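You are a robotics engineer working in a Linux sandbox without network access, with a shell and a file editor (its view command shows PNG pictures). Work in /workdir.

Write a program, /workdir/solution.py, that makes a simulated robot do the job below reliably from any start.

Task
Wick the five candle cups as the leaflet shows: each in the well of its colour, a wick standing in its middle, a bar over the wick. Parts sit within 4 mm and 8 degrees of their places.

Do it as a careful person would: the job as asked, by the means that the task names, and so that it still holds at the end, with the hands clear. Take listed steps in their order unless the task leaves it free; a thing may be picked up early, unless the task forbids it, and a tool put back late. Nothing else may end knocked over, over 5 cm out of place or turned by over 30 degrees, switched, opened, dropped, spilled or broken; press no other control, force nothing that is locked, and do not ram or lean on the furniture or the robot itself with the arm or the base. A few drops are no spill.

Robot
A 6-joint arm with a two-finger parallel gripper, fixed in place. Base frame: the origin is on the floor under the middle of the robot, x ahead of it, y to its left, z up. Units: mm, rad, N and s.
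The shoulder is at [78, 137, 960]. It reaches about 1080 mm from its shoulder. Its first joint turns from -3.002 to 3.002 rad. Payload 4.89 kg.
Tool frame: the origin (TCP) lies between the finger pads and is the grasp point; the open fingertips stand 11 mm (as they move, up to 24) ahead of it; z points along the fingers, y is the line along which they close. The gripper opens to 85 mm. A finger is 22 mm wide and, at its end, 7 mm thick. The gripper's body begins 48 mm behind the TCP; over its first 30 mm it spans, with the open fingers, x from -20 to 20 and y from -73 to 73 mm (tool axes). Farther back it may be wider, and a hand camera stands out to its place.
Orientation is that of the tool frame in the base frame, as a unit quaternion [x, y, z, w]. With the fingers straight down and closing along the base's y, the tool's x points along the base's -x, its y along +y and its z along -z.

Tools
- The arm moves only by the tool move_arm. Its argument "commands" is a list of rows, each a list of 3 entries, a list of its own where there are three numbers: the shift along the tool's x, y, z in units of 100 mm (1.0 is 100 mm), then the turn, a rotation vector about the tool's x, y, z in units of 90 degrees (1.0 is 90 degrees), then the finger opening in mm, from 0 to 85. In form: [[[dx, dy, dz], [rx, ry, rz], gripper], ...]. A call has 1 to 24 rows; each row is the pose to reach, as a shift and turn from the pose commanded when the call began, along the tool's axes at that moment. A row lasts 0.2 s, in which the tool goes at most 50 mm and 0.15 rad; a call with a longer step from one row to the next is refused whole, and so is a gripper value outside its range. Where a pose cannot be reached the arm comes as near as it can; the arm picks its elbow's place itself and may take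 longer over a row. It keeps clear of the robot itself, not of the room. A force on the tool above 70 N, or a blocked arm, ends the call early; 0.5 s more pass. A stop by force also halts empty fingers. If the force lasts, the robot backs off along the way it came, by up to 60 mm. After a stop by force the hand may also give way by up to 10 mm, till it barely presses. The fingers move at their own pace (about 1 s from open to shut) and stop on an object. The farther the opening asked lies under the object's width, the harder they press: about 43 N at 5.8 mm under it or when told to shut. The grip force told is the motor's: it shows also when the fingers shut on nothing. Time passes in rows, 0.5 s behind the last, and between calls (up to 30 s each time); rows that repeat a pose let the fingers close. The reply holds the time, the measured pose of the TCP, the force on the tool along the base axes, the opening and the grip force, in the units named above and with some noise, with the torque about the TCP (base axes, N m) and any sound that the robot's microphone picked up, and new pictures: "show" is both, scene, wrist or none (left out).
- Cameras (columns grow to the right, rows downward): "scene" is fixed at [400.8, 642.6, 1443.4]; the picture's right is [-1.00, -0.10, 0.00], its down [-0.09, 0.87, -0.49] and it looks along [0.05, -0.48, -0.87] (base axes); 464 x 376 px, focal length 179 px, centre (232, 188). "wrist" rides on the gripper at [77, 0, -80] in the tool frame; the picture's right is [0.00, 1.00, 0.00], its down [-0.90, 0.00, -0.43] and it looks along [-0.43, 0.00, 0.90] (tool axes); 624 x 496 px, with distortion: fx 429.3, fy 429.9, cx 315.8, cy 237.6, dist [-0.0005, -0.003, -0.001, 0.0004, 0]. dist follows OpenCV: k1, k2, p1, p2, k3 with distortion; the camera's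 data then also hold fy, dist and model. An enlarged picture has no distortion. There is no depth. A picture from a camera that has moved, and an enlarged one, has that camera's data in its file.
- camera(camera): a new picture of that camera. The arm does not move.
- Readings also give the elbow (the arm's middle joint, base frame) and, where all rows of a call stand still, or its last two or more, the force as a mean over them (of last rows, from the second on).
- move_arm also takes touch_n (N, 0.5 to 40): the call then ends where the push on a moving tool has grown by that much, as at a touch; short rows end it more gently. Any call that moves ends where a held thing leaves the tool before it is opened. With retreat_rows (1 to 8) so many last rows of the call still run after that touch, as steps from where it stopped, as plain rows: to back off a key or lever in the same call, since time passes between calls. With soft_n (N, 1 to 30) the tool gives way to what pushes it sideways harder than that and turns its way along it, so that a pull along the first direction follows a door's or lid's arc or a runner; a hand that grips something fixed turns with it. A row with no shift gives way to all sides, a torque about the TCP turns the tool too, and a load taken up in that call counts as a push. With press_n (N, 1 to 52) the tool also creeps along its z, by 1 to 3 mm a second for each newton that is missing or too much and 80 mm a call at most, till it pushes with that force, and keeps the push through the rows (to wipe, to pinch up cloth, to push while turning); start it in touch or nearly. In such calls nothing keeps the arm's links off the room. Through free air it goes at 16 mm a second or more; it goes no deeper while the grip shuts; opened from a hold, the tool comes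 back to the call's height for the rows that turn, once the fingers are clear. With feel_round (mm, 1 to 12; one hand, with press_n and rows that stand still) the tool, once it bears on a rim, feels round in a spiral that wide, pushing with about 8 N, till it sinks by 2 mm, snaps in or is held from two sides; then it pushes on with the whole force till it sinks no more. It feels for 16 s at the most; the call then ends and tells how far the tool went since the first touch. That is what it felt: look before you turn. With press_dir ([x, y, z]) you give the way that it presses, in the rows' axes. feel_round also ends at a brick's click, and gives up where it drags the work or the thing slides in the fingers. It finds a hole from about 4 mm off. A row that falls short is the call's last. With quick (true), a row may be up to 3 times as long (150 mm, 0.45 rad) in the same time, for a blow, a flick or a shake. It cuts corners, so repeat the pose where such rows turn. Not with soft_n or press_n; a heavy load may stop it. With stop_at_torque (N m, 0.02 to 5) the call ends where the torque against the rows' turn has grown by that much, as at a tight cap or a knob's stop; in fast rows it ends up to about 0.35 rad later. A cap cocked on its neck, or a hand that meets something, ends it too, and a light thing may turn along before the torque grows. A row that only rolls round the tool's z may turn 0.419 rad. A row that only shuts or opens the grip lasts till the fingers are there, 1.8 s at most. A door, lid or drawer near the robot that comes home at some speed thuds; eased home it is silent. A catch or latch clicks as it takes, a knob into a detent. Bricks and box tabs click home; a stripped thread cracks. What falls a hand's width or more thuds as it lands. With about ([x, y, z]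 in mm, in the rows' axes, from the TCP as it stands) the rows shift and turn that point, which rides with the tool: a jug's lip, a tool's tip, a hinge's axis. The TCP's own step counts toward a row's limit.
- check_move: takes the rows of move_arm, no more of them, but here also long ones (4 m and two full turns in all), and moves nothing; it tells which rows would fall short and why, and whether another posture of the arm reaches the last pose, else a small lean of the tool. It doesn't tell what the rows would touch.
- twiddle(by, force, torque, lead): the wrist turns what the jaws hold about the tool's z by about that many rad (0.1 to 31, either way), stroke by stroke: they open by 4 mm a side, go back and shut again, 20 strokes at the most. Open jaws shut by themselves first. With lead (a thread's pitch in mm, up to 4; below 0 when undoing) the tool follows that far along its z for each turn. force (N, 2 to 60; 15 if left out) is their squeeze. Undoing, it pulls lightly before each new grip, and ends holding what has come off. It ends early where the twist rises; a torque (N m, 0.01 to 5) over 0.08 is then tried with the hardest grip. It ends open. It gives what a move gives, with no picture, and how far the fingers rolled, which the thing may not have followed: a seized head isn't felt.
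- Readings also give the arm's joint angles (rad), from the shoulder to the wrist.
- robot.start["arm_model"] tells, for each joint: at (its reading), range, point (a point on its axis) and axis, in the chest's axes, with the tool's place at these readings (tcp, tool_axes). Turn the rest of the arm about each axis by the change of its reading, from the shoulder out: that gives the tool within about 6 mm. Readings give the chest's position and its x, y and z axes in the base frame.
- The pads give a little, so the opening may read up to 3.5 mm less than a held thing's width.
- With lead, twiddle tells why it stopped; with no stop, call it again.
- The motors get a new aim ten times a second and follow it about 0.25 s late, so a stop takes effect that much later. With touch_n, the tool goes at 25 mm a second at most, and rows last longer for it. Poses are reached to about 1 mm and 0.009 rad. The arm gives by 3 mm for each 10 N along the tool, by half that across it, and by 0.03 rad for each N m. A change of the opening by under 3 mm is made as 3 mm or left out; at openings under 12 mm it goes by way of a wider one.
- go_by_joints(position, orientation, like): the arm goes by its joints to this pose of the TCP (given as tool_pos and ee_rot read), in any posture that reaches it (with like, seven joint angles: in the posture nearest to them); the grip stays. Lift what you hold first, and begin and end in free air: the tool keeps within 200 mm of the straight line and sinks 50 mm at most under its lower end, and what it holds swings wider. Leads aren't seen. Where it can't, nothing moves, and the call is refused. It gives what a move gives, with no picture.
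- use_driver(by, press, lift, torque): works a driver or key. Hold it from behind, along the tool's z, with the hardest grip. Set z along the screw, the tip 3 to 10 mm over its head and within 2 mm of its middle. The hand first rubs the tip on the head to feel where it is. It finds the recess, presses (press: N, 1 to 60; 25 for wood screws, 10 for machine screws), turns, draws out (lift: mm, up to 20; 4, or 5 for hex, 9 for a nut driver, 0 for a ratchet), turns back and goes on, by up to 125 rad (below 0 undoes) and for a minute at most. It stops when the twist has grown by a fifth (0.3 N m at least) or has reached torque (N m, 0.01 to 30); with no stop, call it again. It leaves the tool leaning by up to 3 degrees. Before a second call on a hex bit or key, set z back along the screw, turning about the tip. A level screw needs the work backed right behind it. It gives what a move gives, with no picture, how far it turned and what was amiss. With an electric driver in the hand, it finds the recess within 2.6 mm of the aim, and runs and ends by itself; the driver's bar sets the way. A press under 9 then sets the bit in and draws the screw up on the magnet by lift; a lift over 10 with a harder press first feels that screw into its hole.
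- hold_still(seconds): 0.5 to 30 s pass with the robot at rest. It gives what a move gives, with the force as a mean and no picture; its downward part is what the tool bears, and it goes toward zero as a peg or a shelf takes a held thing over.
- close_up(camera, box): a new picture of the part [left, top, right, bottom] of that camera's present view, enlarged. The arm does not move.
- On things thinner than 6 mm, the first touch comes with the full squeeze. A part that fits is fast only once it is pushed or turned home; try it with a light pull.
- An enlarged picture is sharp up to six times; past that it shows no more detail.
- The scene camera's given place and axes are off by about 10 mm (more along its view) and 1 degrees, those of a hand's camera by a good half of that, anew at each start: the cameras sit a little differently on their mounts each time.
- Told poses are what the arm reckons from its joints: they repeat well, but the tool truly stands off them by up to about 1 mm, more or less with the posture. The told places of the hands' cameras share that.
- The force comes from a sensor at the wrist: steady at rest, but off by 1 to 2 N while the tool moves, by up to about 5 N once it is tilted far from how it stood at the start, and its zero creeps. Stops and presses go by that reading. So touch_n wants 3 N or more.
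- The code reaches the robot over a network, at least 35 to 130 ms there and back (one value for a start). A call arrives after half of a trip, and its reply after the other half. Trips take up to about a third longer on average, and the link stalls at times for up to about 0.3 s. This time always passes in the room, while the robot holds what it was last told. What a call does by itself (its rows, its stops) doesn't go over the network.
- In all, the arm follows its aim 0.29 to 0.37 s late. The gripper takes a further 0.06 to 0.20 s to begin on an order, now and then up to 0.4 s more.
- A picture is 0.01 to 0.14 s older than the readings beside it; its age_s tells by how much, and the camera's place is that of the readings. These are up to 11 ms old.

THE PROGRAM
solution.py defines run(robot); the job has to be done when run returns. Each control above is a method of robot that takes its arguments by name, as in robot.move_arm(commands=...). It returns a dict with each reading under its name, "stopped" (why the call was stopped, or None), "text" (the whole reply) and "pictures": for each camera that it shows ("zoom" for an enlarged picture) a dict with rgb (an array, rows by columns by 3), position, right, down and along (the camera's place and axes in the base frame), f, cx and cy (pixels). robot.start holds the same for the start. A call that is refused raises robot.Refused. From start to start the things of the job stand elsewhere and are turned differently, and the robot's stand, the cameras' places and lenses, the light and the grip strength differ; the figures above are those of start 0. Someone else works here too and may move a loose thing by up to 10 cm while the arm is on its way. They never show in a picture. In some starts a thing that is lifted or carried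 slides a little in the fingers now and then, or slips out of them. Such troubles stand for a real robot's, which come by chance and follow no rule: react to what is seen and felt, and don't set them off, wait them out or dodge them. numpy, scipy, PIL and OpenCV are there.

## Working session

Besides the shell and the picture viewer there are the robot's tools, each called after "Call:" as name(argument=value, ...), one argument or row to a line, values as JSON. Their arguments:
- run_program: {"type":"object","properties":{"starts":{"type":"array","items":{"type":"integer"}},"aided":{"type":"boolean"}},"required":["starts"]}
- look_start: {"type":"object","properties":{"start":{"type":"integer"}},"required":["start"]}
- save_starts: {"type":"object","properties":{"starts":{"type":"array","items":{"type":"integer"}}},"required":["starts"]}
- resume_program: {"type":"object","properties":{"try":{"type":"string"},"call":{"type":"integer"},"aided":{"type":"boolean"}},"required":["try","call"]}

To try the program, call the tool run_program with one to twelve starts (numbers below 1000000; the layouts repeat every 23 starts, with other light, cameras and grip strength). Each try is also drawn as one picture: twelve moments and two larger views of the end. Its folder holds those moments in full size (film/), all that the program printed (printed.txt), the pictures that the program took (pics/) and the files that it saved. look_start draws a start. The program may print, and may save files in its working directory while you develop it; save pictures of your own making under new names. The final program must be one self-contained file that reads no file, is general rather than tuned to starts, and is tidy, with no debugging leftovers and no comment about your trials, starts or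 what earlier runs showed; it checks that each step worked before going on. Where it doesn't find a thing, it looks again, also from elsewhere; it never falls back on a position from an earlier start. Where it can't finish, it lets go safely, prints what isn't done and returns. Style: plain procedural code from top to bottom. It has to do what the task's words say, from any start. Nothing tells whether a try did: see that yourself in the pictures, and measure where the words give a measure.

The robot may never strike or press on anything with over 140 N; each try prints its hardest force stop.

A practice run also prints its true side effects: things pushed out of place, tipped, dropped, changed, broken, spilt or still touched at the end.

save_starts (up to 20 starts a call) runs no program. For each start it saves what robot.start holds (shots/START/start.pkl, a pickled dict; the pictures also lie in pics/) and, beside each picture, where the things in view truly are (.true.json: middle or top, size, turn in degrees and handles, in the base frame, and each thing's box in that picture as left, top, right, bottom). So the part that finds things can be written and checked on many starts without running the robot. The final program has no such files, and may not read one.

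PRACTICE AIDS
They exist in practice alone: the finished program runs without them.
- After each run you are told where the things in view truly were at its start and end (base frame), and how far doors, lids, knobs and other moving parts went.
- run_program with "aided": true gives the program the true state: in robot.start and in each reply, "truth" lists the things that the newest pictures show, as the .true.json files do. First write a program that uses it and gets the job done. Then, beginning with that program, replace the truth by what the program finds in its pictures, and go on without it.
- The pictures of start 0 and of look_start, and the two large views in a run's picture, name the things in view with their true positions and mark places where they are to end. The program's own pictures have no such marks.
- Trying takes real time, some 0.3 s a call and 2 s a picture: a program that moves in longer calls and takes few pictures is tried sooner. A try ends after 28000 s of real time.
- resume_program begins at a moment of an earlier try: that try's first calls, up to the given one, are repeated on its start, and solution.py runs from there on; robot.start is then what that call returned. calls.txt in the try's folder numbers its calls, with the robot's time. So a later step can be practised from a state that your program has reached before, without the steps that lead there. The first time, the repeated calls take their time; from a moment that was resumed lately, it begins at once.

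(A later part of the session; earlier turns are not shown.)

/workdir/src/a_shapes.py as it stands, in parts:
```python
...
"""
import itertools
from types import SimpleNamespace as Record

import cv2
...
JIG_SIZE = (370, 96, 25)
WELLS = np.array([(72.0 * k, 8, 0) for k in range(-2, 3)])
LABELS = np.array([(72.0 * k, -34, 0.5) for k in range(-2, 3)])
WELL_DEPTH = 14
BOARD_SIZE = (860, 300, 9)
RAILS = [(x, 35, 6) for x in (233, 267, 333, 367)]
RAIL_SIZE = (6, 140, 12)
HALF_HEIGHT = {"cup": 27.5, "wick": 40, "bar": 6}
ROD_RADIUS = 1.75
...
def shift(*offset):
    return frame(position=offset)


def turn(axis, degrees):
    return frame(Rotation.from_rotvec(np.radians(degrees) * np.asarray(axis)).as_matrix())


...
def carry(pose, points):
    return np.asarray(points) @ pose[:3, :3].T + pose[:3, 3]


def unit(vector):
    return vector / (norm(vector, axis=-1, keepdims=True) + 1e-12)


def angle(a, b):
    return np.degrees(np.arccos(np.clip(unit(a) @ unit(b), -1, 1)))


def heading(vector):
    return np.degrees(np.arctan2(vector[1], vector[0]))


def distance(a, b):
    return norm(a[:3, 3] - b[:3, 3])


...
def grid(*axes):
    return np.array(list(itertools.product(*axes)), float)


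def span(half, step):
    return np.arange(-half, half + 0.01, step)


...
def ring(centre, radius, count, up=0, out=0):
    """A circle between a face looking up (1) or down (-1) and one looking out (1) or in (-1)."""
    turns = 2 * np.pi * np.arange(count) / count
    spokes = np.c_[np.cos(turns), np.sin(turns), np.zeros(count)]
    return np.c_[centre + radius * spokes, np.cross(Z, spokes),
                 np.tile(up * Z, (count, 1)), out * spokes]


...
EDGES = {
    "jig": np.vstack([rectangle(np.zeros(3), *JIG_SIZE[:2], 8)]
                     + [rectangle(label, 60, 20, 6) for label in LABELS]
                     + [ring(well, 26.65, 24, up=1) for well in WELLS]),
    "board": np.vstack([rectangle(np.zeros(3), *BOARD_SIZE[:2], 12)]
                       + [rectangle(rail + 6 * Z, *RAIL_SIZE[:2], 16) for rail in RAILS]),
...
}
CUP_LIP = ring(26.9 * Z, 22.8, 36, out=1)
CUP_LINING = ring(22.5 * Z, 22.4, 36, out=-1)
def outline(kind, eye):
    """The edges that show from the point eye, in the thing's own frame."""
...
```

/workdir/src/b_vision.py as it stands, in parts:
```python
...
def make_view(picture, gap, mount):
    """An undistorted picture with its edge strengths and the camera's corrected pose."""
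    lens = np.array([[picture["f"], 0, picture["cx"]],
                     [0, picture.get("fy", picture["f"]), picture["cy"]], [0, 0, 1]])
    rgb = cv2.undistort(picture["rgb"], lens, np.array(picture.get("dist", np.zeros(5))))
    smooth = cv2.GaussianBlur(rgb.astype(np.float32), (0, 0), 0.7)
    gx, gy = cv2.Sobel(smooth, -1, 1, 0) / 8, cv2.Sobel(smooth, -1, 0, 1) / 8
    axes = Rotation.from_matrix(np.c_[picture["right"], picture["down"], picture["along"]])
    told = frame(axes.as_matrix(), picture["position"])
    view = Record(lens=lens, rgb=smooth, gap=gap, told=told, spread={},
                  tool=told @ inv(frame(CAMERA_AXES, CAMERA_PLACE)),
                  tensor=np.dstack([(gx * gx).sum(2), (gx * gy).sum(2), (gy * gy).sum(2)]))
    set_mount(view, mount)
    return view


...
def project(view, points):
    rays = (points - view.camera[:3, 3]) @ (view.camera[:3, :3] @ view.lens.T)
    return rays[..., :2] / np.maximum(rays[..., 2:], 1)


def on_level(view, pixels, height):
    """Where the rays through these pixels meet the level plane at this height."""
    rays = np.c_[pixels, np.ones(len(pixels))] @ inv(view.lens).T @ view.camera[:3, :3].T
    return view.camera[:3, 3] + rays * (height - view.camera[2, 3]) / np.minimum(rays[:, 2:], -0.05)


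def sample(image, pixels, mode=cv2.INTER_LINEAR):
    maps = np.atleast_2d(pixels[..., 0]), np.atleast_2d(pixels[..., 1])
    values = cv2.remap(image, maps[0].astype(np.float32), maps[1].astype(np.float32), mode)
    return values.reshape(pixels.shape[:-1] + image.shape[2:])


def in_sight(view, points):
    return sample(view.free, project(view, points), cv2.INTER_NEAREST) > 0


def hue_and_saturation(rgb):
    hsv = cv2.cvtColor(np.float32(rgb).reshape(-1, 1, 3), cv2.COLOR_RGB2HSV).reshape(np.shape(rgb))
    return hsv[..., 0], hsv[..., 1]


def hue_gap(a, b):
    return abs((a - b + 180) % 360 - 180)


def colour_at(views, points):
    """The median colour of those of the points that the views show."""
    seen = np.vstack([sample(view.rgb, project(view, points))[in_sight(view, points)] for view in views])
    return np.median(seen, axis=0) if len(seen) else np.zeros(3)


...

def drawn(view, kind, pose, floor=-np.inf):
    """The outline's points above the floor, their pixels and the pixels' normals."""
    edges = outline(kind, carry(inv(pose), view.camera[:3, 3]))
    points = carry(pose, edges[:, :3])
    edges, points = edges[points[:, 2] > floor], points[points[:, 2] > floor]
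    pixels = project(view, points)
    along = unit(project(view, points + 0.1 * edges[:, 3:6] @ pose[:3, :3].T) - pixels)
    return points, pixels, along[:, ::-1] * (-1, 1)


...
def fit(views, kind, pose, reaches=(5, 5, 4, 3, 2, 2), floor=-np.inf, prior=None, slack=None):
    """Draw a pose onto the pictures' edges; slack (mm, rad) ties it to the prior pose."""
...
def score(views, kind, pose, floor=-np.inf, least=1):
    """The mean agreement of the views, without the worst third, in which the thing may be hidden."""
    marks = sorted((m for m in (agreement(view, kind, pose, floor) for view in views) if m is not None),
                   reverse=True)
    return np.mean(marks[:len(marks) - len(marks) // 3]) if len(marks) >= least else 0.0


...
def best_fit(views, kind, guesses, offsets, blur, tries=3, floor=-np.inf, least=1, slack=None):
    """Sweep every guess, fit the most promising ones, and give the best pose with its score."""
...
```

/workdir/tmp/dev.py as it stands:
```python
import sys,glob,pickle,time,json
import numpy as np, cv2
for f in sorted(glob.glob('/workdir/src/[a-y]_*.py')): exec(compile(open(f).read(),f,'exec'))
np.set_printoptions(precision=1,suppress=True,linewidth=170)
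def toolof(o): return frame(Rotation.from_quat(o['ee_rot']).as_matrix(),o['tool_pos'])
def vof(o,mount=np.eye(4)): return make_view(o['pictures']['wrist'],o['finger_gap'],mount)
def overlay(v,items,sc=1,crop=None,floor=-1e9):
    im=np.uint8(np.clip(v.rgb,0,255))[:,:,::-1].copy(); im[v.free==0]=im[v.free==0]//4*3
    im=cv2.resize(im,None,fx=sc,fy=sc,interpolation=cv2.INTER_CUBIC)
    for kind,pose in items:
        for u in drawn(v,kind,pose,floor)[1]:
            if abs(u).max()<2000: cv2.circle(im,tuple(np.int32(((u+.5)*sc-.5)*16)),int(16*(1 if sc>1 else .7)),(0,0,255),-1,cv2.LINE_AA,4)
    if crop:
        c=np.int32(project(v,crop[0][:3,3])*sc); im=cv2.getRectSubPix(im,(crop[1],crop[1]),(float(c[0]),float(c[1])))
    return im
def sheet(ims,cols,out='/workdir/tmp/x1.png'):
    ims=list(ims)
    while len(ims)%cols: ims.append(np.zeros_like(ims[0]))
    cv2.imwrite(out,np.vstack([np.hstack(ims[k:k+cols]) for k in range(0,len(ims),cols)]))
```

View /workdir/tmp/x1.png

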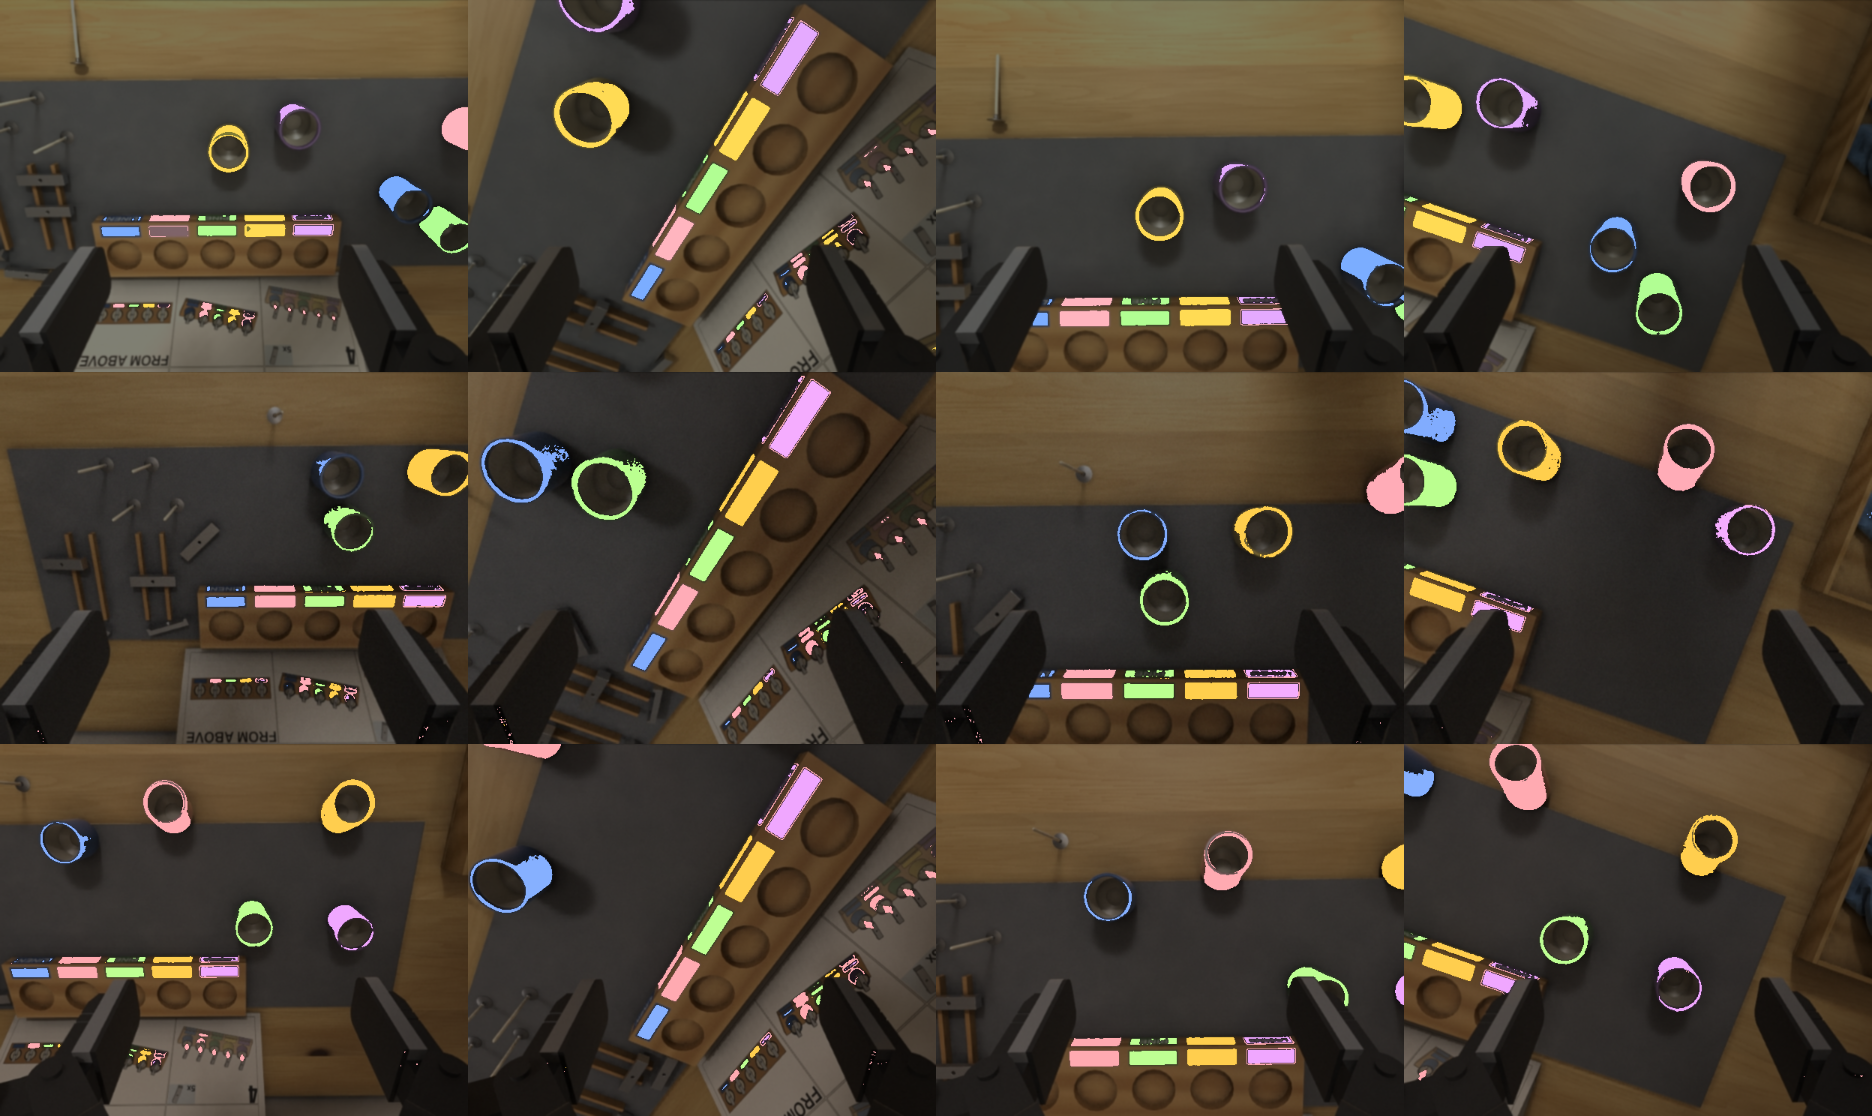

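```bash
cd /workdir; cp -r src tmp/src_v0
python - <<'E'
import re
a=open('src/a_shapes.py').read()
a=a.replace('''WELL_DEPTH = 14
''','''WELL_DEPTH = 14
CUP_FLOOR = 3
''').replace('''HALF_HEIGHT = {''','''KINDS = ("cup", "wick", "bar")
HALF_HEIGHT = {''').replace('CUP_LIP = ring(26.9 * Z, 22.8, 36, out=1)','CUP_LIP = ring(26.9 * Z, 22.5, 36, out=1)')
a+='''

def extent(kind, pose):
    """The lowest and the highest level of a part."""
    heights = carry(pose, np.vstack([EDGES[kind][:, :3], HALF_HEIGHT[kind] * Z]))[:, 2]
    return heights.min(), heights.max()


# ---------------------------------------------------------------- solids

def solid(pose, half, radius=0.0, wall=0.0, margin=2.0):
    """A box, widened by a radius around its z; with a wall's thickness, only its sides."""
    return Record(inverse=inv(pose), half=np.array(half, float), radius=radius, wall=wall, margin=margin)


def gap_to(body, points):
    """How far these points lie outside a solid."""
    beyond = abs(carry(body.inverse, points)) - body.half
    x, y, z = beyond[..., 0], beyond[..., 1], beyond[..., 2]
    side = np.hypot(np.maximum(x, 0), np.maximum(y, 0)) + np.minimum(np.maximum(x, y), 0) - body.radius
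    if body.wall:
        side = abs(side + body.wall / 2) - body.wall / 2
    return np.hypot(np.maximum(side, 0), np.maximum(z, 0)) + np.minimum(np.maximum(side, z), 0)


def part_solids(kind, pose):
    if kind == "cup":
        return [solid(pose, (0, 0, 27.5), 26, wall=3.7), solid(pose @ shift(0, 0, -26), (0, 0, 1.5), 26)]
    if kind == "wick":
        return [solid(pose, (0, 0, 40), ROD_RADIUS, margin=6), solid(pose @ shift(0, 0, -39), (0, 0, 1), 10)]
    return [solid(pose @ shift(0, 0, 2), (33, 8, 4))]


def surroundings(world):
    """The leaflet that leans behind the board, the wall behind it and the tray beside the board."""
    leaflet = world.board @ shift(0, 164, -BOARD_SIZE[2]) @ turn(X, -36) @ shift(0, 30, 165)
    return [solid(leaflet, (215, 30, 165), margin=18),
            solid(world.board @ shift(0, 480, 0), (2000, 100, 2000), margin=25),
            solid(world.board @ shift(-620, -180, 0), (150, 260, 102), margin=12)]


def obstacles(world, *ignored):
    """The solids of everything that stands on the table, but for the ignored parts."""
    bodies = [solid(world.jig @ shift(0, 0, -JIG_SIZE[2] / 2), np.array(JIG_SIZE) / 2)]
    bodies += [solid(world.board @ shift(*rail), np.array(RAIL_SIZE) / 2, margin=1) for rail in RAILS]
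    for part in world.parts:
        if not any(part is other for other in ignored):
            bodies += part_solids(part.kind, part.pose)
    return bodies + surroundings(world)


def close_to(bodies, point, radius):
    return [body for body in bodies if gap_to(body, point) < radius]


def ground(world, points):
    """The height of the table, the board or the jig under these points."""
    points = np.asarray(points, float)
    heights = np.full(points.shape[:-1], world.board[2, 3] - BOARD_SIZE[2])
    for pose, size in ((world.board, BOARD_SIZE), (world.jig, JIG_SIZE)):
        inside = (abs(carry(inv(pose), points)[..., :2]) < np.array(size[:2]) / 2).all(-1)
        heights = np.where(inside, pose[2, 3], heights)
    return heights
'''
a=a.replace("import itertools\n","import itertools\nfrom functools import lru_cache\n")
open('src/a_shapes.py','w').write(a)

b=open('src/b_vision.py').read()
b=b.replace("told=told, spread={},","told=told, spread={}, screens=[],")
b=b.replace('''def drawn(view, kind, pose, floor=-np.inf):
    """The outline's points above the floor, their pixels and the pixels' normals."""
    edges = outline(kind, carry(inv(pose), view.camera[:3, 3]))
    points = carry(pose, edges[:, :3])
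    edges, points = edges[points[:, 2] > floor], points[points[:, 2] > floor]
''','''def screened(views, bodies, point, radius=45):
    """The views, with those solids noted in them that may hide what lies around a point."""
    copies = []
    for view in views:
        sight = point + np.arange(0, 120, 10)[:, None] * unit(view.camera[:3, 3] - point)
        screens = [body for body in bodies if gap_to(body, sight).min() < radius]
        copies.append(Record(**{**vars(view), "screens": screens}))
    return copies


def unscreened(view, points):
    sights = points[:, None] + np.arange(3, 110, 3)[:, None] * unit(view.camera[:3, 3] - points)[:, None]
    return np.all([np.ones(len(points))] + [gap_to(body, sights).min(1) > 0.3 for body in view.screens], axis=0)


def drawn(view, kind, pose):
    """The outline's points that no solid hides, their pixels and the pixels' normals."""
    edges = outline(kind, carry(inv(pose), view.camera[:3, 3]))
    if view.screens:
        edges = edges[unscreened(view, carry(pose, edges[:, :3]))]
    points = carry(pose, edges[:, :3])
''')
b=b.replace(", floor=-np.inf","").replace(", floor","")
b=b.replace('''    seen = np.vstack([sample(view.rgb, project(view, points))[in_sight(view, points)] for view in views])
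''','''    seen = np.vstack([sample(view.rgb, project(view, points))[in_sight(view, points) & unscreened(view, points)]
                      for view in views])
''')
open('src/b_vision.py','w').write(b)
E
cat > src/c_find.py <<'E'

# ---------------------------------------------------------------- finding the parts

MAP_STEP = 1.5
ACCEPT = {"cup": 0.45, "wick": 0.5, "bar": 0.5}


def ground_map(world):
    """A grid of points on the ground, over the board and the table around it."""
    x, y = np.meshgrid(span(570, MAP_STEP), np.arange(-390, 280, MAP_STEP))
    points = carry(world.board, np.dstack([x, y, 0 * x]))
    points[..., 2] = ground(world, points)
    return points


def open_ground(world, points):
    """Which points of a map are taken up neither by the surroundings nor by a known part."""
    bodies = surroundings(world) + [solid(part.pose, (0, 0, 45), 26) for part in world.parts if part.kind == "cup"]
    return np.all([gap_to(body, points) > 0 for body in bodies], axis=0)


def map_of(views, points, layer):
    """The mean of layer(view, pixels) over the views that show each point of a grid."""
    total, count = 0, 0
    for view in views:
        pixels = project(view, points)
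        free = sample(view.free, pixels, cv2.INTER_NEAREST)[..., None]
        total, count = total + np.atleast_3d(layer(view, pixels)) * free, count + free
    return np.float32(total / np.maximum(count, 1.3))


def peaks(values, count, least, spacing):
    rows, columns = np.nonzero((values >= cv2.dilate(values, np.ones((spacing, spacing)))) & (values > least))
    order = np.argsort(-values[rows, columns])[:count]
    return list(zip(rows[order], columns[order]))


def stroke(degrees, length, along=0.0, across=0.0):
    """A filter that averages a map over a line at this heading and offset."""
    kernel = np.zeros((55, 55), np.float32)
    points = carry(turn(Z, degrees), grid(along + span(length / 2, 0.5), [across], [0]))
    columns, rows = np.int32(np.round(27 + points[:, :2] / MAP_STEP)).T
    np.add.at(kernel, (rows, columns), 1 / len(points))
    return kernel


def has_colour(rgb, label):
    """Where a picture has a label's colour; yellow is judged strictly, to tell it from wood."""
    (hue, saturation), (tint, vivid) = hue_and_saturation(rgb), hue_and_saturation(label)
    leeway, share = (6, 0.8) if 30 < tint < 70 else (20, 0.6)
    return (hue_gap(hue, tint) < leeway) & (saturation > share * vivid)


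def cup_colour(world, views, pose):
    """The number of the well whose label has the colour of the cup at this pose, or None."""
    votes = np.zeros(len(world.colours))
    for view in views:
        edges = outline("cup", carry(inv(pose), view.camera[:3, 3]))
        points = carry(pose, edges[np.hypot(edges[:, 0], edges[:, 1]) > 25, :3] * (0.93, 0.93, 0.97))
        seen = sample(view.rgb, project(view, points))[in_sight(view, points) & unscreened(view, points)]
        if len(seen):
            votes += [has_colour(seen, label).mean() / len(views) for label in world.colours]
    return int(np.argmax(votes)) if votes.max() > 0.2 else None


def mouth_up(world, views, pose, colour):
    """The cup's pose, turned over if its coloured base shows where its mouth should be."""
    vote = 0
    for view in views:
        eye = carry(inv(pose), view.camera[:3, 3])
        end = carry(pose, ring(np.sign(eye[2]) * 27.5 * Z, 9, 12)[:, :3])
        if abs(unit(eye)[2]) > 0.3 and (in_sight(view, end) & unscreened(view, end)).all():
            vote += unit(eye)[2] * (0.5 - has_colour(sample(view.rgb, project(view, end)), world.colours[colour]).mean())
    return pose if vote >= 0 else pose @ turn(Y, 180)


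def cup_seeds(world, views):
    seeds = [part.pose[:3, 3] for part in world.parts if part.kind == "cup"]
    known = len(seeds)
    for view, label in itertools.product(views, world.colours):
        mask = np.uint8(has_colour(view.rgb, label)) & view.free
        mask = cv2.morphologyEx(mask, cv2.MORPH_CLOSE, np.ones((5, 5), np.uint8))
        for contour in cv2.findContours(mask, cv2.RETR_EXTERNAL, cv2.CHAIN_APPROX_SIMPLE)[0]:
            centre, sides, _ = cv2.minAreaRect(contour)
            spot = on_level(view, [centre], world.board[2, 3] + 33)[0]
            scale = (spot - view.camera[:3, 3]) @ view.camera[:3, 2] / view.lens[0, 0]
            local = carry(inv(world.board), spot)
            if (40 < min(sides) * scale and max(sides) * scale < 125 and abs(local[0]) < 570
                    and -390 < local[1] < 260 and all(norm(spot - seed) > 14 for seed in seeds)):
                seeds.append(spot)
    for seed in seeds[known:]:
        place = shift(seed[0], seed[1], ground(world, seed) + 27)
        guesses = ([place, shift(0, 0, -WELL_DEPTH) @ place]
                   + [shift(0, 0, -3) @ place @ turn(Z, yaw) @ turn(Y, 17) for yaw in range(0, 360, 45)]
                   + [place @ turn(Z, yaw) @ turn(Y, 90) for yaw in range(0, 180, 15)])
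        yield guesses, grid(span(15, 3), span(15, 3), [-7, 0, 7])


def wick_seeds(world, views):
    for view in views:
        light = view.rgb.min(axis=2)
        ridge = cv2.morphologyEx(light, cv2.MORPH_TOPHAT, np.ones((11, 11)))
        view.ridge = cv2.dilate(np.minimum(ridge / (0.3 * light + 10), 1), np.ones((2, 2)))
    points = ground_map(world)
    free = open_ground(world, points)
    levels = [map_of(views, points + height * Z, lambda view, pixels: sample(view.ridge, pixels))[..., 0]
              for height in (5, 15, 30, 45, 60, 75)]
    for spot in peaks((np.mean(levels[1:], axis=0) + np.min(levels[1:], axis=0)) * free, 12, 0.6, 9):
        yield [shift(*(points[spot] + 40 * Z))], grid(span(4, 1), span(4, 1), [0])
    yaws = np.arange(0, 180, 4)
    lines = np.array([cv2.filter2D(levels[0], -1, stroke(yaw, 70)) for yaw in yaws])
    for spot in peaks((lines.max(0) - np.median(lines, axis=0)) * free, 10, 0.3, 21):
        way = turn(Z, yaws[np.argmax(lines[:, spot[0], spot[1]])] + heading(world.board[:3, 0]))
        place = shift(*(points[spot] + 6 * Z)) @ way
        yield ([place @ turn(Z, yaw) @ turn(Y, tilt) for yaw in (0, 180) for tilt in (96, 89)],
               grid(span(15, 1.5), span(3, 1), [-3, 0, 3]) @ way[:3, :3].T)
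    for cup in [part for part in world.parts if part.kind == "cup"]:
        foot = cup.pose @ shift(0, 0, CUP_FLOOR - 27.5)
        yield ([foot @ shift(0, 0, 40)] + [foot @ turn(Z, yaw) @ turn(Y, tilt) @ shift(0, 0, 40 + tilt / 6)
                                           for yaw in range(0, 360, 30) for tilt in (8, 18, 28)],
               grid(span(10, 2), span(10, 2), [0]))


def bar_seeds(world, views):
    def edges_and_greyness(view, pixels):
        flat = sample(view.rgb, pixels)
        gx, gy = cv2.Sobel(flat, -1, 1, 0) / 8, cv2.Sobel(flat, -1, 0, 1) / 8
        xx, xy, yy = (gx * gx).sum(2), (gx * gy).sum(2), (gy * gy).sum(2)
        grey = flat.min(2) > 0.66 * flat.max(2)
        return np.dstack([(xx - yy) / (xx + yy + 30), 2 * xy / (xx + yy + 30), grey])

    points, yaws, best = ground_map(world), np.arange(0, 180, 7.5), 0
    for height in (11, 18):
        cosine, sine, grey = cv2.split(map_of(views, points + height * Z, edges_and_greyness))
        marks = []
        for yaw in yaws:
            across = cosine * np.cos(np.radians(2 * yaw)) + sine * np.sin(np.radians(2 * yaw))
            sides = [cv2.filter2D(np.maximum(-across, 0), -1, stroke(yaw, 60, across=y)) for y in (7, -7)]
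            ends = cv2.filter2D(np.maximum(across, 0), -1,
                                stroke(yaw + 90, 10, across=32.5) + stroke(yaw + 90, 10, across=-32.5))
            inside = cv2.filter2D(grey, -1, stroke(yaw, 60))
            marks.append((np.minimum(*sides) + 0.3 * ends) * inside ** 2)
        best = np.maximum(best, np.float32(marks))
    for spot in peaks(best.max(0) * open_ground(world, points), 22, 0.25, 11):
        way = turn(Z, yaws[np.argmax(best[:, spot[0], spot[1]])] + heading(world.board[:3, 0]))
        place = shift(*(points[spot] + 8 * Z)) @ way
        yield ([place @ turn(Y, pitch) @ turn(X, roll) for pitch in (0, 11, -11)
                for roll in (0, 28, -28, 90, -90, 180)],
               grid(span(6, 2), span(6, 2), span(7.5, 2.5)) @ way[:3, :3].T)
    for cup in [part for part in world.parts if part.kind == "cup"]:
        yield ([cup.pose @ shift(0, 0, 30) @ turn(Z, yaw) for yaw in range(0, 180, 10)],
               grid(span(21, 3), span(21, 3), [0, 3]))


def body_points(kind, pose):
    """Points that lie well inside a part's material."""
    if kind == "cup":
        return carry(pose, np.vstack([ring(height * Z, 24, 12)[:, :3] for height in (-10, 10, 25)]))
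    return carry(pose, grid([0], [0], span(36, 4)) if kind == "wick" else grid(span(30, 5), [-4, 4], [3]))


def is_possible(world, kind, pose):
    """Whether a part could be at this pose: on something, but not inside anything."""
    points = body_points(kind, pose)
    gaps = np.min([gap_to(body, points) for body in obstacles(world)], axis=0)
    heights = points[:, 2] - ground(world, points)
    in_cup = kind == "wick" and any(part.kind == "cup" and distance(part.pose, pose) < 35 for part in world.parts)
    if in_cup:
        return True
    sunk = np.mean((gaps < -0.5) | (heights < -0.5))
    return sunk < 0.15 and min(gaps.min(), heights.min()) < (22 if kind == "cup" else 13)


def looks_pale(views, kind, pose):
    colour = colour_at(views, body_points(kind, pose))
    return colour.min() > 0.6 * colour.max()


def views_of(views, point, count=5):
    """The nearest views that show a point."""
    showing = [view for view in views if in_sight(view, point[None])[0]]
    return sorted(showing, key=lambda view: norm(view.camera[:3, 3] - point))[:count]


def add_parts(world, views, kind):
    """Add the parts of this kind that two of the views show and that aren't known yet."""
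    found, bodies = [], obstacles(world)
    for guesses, offsets in {"cup": cup_seeds, "wick": wick_seeds, "bar": bar_seeds}[kind](world, views):
        near = screened(views_of(views, guesses[0][:3, 3]), bodies, guesses[0][:3, 3])
        if len(near) < 2:
            continue
        pose, mark = best_fit(near, kind, guesses, offsets, 2 if kind == "cup" else 1.2, tries=4, least=2)
        colour = cup_colour(world, near, pose) if kind == "cup" else None
        if colour is not None:
            pose = fit(near, kind, mouth_up(world, near, pose, colour))
            mark = score(near, kind, pose, least=2)
        if mark > ACCEPT[kind] and (colour is not None if kind == "cup" else looks_pale(near, kind, pose)):
            found.append(Record(kind=kind, pose=pose, mark=mark, colour=colour, failures=0))
    for part in sorted(found, key=lambda part: -part.mark):
        same = [other for other in world.parts if other.kind == kind]
        twin = any(distance(part.pose, other.pose) < 13 or (kind == "cup" and part.colour == other.colour)
                   for other in same)
        if len(same) < len(WELLS) and not twin and is_possible(world, kind, part.pose):
            world.parts.append(part)
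E
sed -i 's/,floor=-1e9//; s/drawn(v,kind,pose,floor)/drawn(v,kind,pose)/' tmp/dev.py
cat > tmp/t2.py <<'E'
exec(open('tmp/dev.py').read())
cal=pickle.load(open('tmp/cal.pkl','rb'))
NM={'cup':'candle cup','wick':'tabbed wick','bar':'centring bar'}
for k in ACCEPT: ACCEPT[k]=0.3
for s in map(int,sys.argv[2:] or cal):
    m,j,b,col=cal[s]; world=Record(jig=j,board=b,colours=col,parts=[])
    os_=[pickle.load(open(f'runs/007_start{s}/v{k}.pkl','rb')) for k in range(9)]
    vs=[vof(o,m) for o in os_]
    T={(t['name'],tuple(t['centre'])):t for o in os_ for t in o['truth']}.values()
    for kind in sys.argv[1].split(','):
        t0=time.time(); add_parts(world,vs,kind); P=[p for p in world.parts if p.kind==kind]; tr=[t for t in T if t['name']==NM[kind]]; out=[]; hit=set()
        for p in P:
            d=[norm(p.pose[:3,3]-t['centre']) for t in tr]; i=np.argmin(d)
            if d[i]<12: hit.add(i); out.append('%.2f e%.1f t%d/%d'%(p.mark,d[i],angle(p.pose[:3,2],Z),tr[i]['tilt']))
            else: out.append('FALSE %.2f %s'%(p.mark,np.int32(p.pose[:3,3])))
        print(s,kind,'%.1fs'%(time.time()-t0),' | '.join(out),'MISS' if len(hit)<len(tr) else '',[t['centre'] for i,t in enumerate(tr) if i not in hit] or '')
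E
python tmp/t2.py cup,wick,bar
```

```text
0 cup 1.7s 0.82 e0.5 t14/15 | 0.81 e0.2 t0/0 | 0.79 e0.4 t0/0 | 0.77 e0.7 t0/0 | 0.76 e0.4 t13/14  
0 wick 4.8s 0.83 e0.9 t0/0 | 0.83 e0.9 t0/0 | 0.80 e0.7 t0/0 | 0.71 e0.6 t0/0 | FALSE 0.58 [316 431 790] MISS [[518.0, 384.0, 780.0]]
0 bar 10.3s 0.77 e1.0 t0/0 | 0.76 e1.1 t1/0 | 0.73 e1.2 t1/0 | 0.68 e2.3 t15/0 | FALSE 0.50 [512 736 766] MISS [[764.0, 715.0, 753.0]]
1 cup 2.3s 0.84 e1.4 t0/0 | 0.81 e1.6 t0/0 | 0.74 e1.7 t0/0 | 0.73 e2.0 t0/0 | 0.71 e1.8 t0/0  
1 wick 4.7s 0.85 e1.4 t0/0 | 0.84 e1.3 t0/0 | 0.82 e1.4 t0/0 | 0.76 e1.6 t0/0 | 0.75 e1.1 t0/0  
1 bar 11.3s 0.82 e1.9 t1/0 | 0.79 e1.9 t0/0 | 0.78 e2.0 t1/0 | 0.78 e1.8 t15/14 | 0.73 e1.8 t1/0  
12 cup 2.2s 0.84 e0.8 t0/0 | 0.81 e0.9 t0/0 | 0.79 e0.9 t0/0 | 0.78 e0.9 t0/0 | 0.58 e0.6 t0/0  
12 wick 4.9s 0.85 e0.9 t0/0 | 0.82 e1.0 t0/0 | 0.82 e0.8 t95/96 | 0.75 e1.4 t0/0 | 0.74 e1.2 t0/0  
12 bar 10.7s 0.77 e0.7 t32/31 | 0.72 e0.8 t1/0 | 0.72 e1.1 t10/0 | 0.70 e1.1 t10/11 | FALSE 0.66 [228 745 751] MISS [[634.0, 566.0, 761.0]]
14 cup 3.2s 0.81 e1.0 t0/0 | 0.75 e1.4 t13/14 | 0.75 e1.3 t0/0 | 0.74 e1.2 t0/0 | 0.72 e1.1 t0/0  
14 wick 4.9s 0.83 e1.5 t0/0 | 0.82 e1.5 t0/0 | 0.81 e1.6 t0/0 | 0.75 e1.4 t0/0 | 0.73 e1.6 t0/0  
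14 bar 11.2s 0.74 e1.4 t2/0 | 0.73 e1.8 t10/12 | 0.71 e1.3 t2/0 | 0.67 e1.5 t89/90 | 0.63 e1.7 t8/11  
17 cup 2.4s 0.84 e0.7 t0/0 | 0.83 e0.3 t0/0 | 0.80 e1.2 t0/0 | 0.79 e0.7 t0/0 | 0.79 e1.0 t0/0  
17 wick 4.6s 0.84 e1.2 t0/0 | 0.83 e1.5 t0/0 | 0.79 e0.6 t0/0 | 0.75 e1.2 t0/0 | 0.69 e1.1 t0/0  
17 bar 10.6s 0.90 e1.0 t17/14 | 0.80 e1.2 t13/14 | 0.77 e0.8 t0/0 | 0.75 e0.8 t2/0 | 0.75 e1.5 t1/0  
20 cup 2.3s 0.89 e1.0 t0/0 | 0.84 e1.0 t0/0 | 0.82 e1.0 t0/0 | 0.76 e0.9 t0/0 | 0.75 e1.7 t16/16  
20 wick 4.6s 0.85 e1.1 t0/0 | 0.82 e1.1 t0/0 | 0.80 e1.4 t95/96 | 0.77 e1.2 t0/0 | 0.75 e1.5 t0/0  
20 bar 10.3s FALSE 0.79 [386 746 750] | 0.77 e1.2 t10/11 | 0.77 e1.1 t1/0 | FALSE 0.76 [292 747 749] | 0.76 e1.1 t8/9 MISS [[755.0, 570.0, 763.0], [717.0, 690.0, 755.0]]
```

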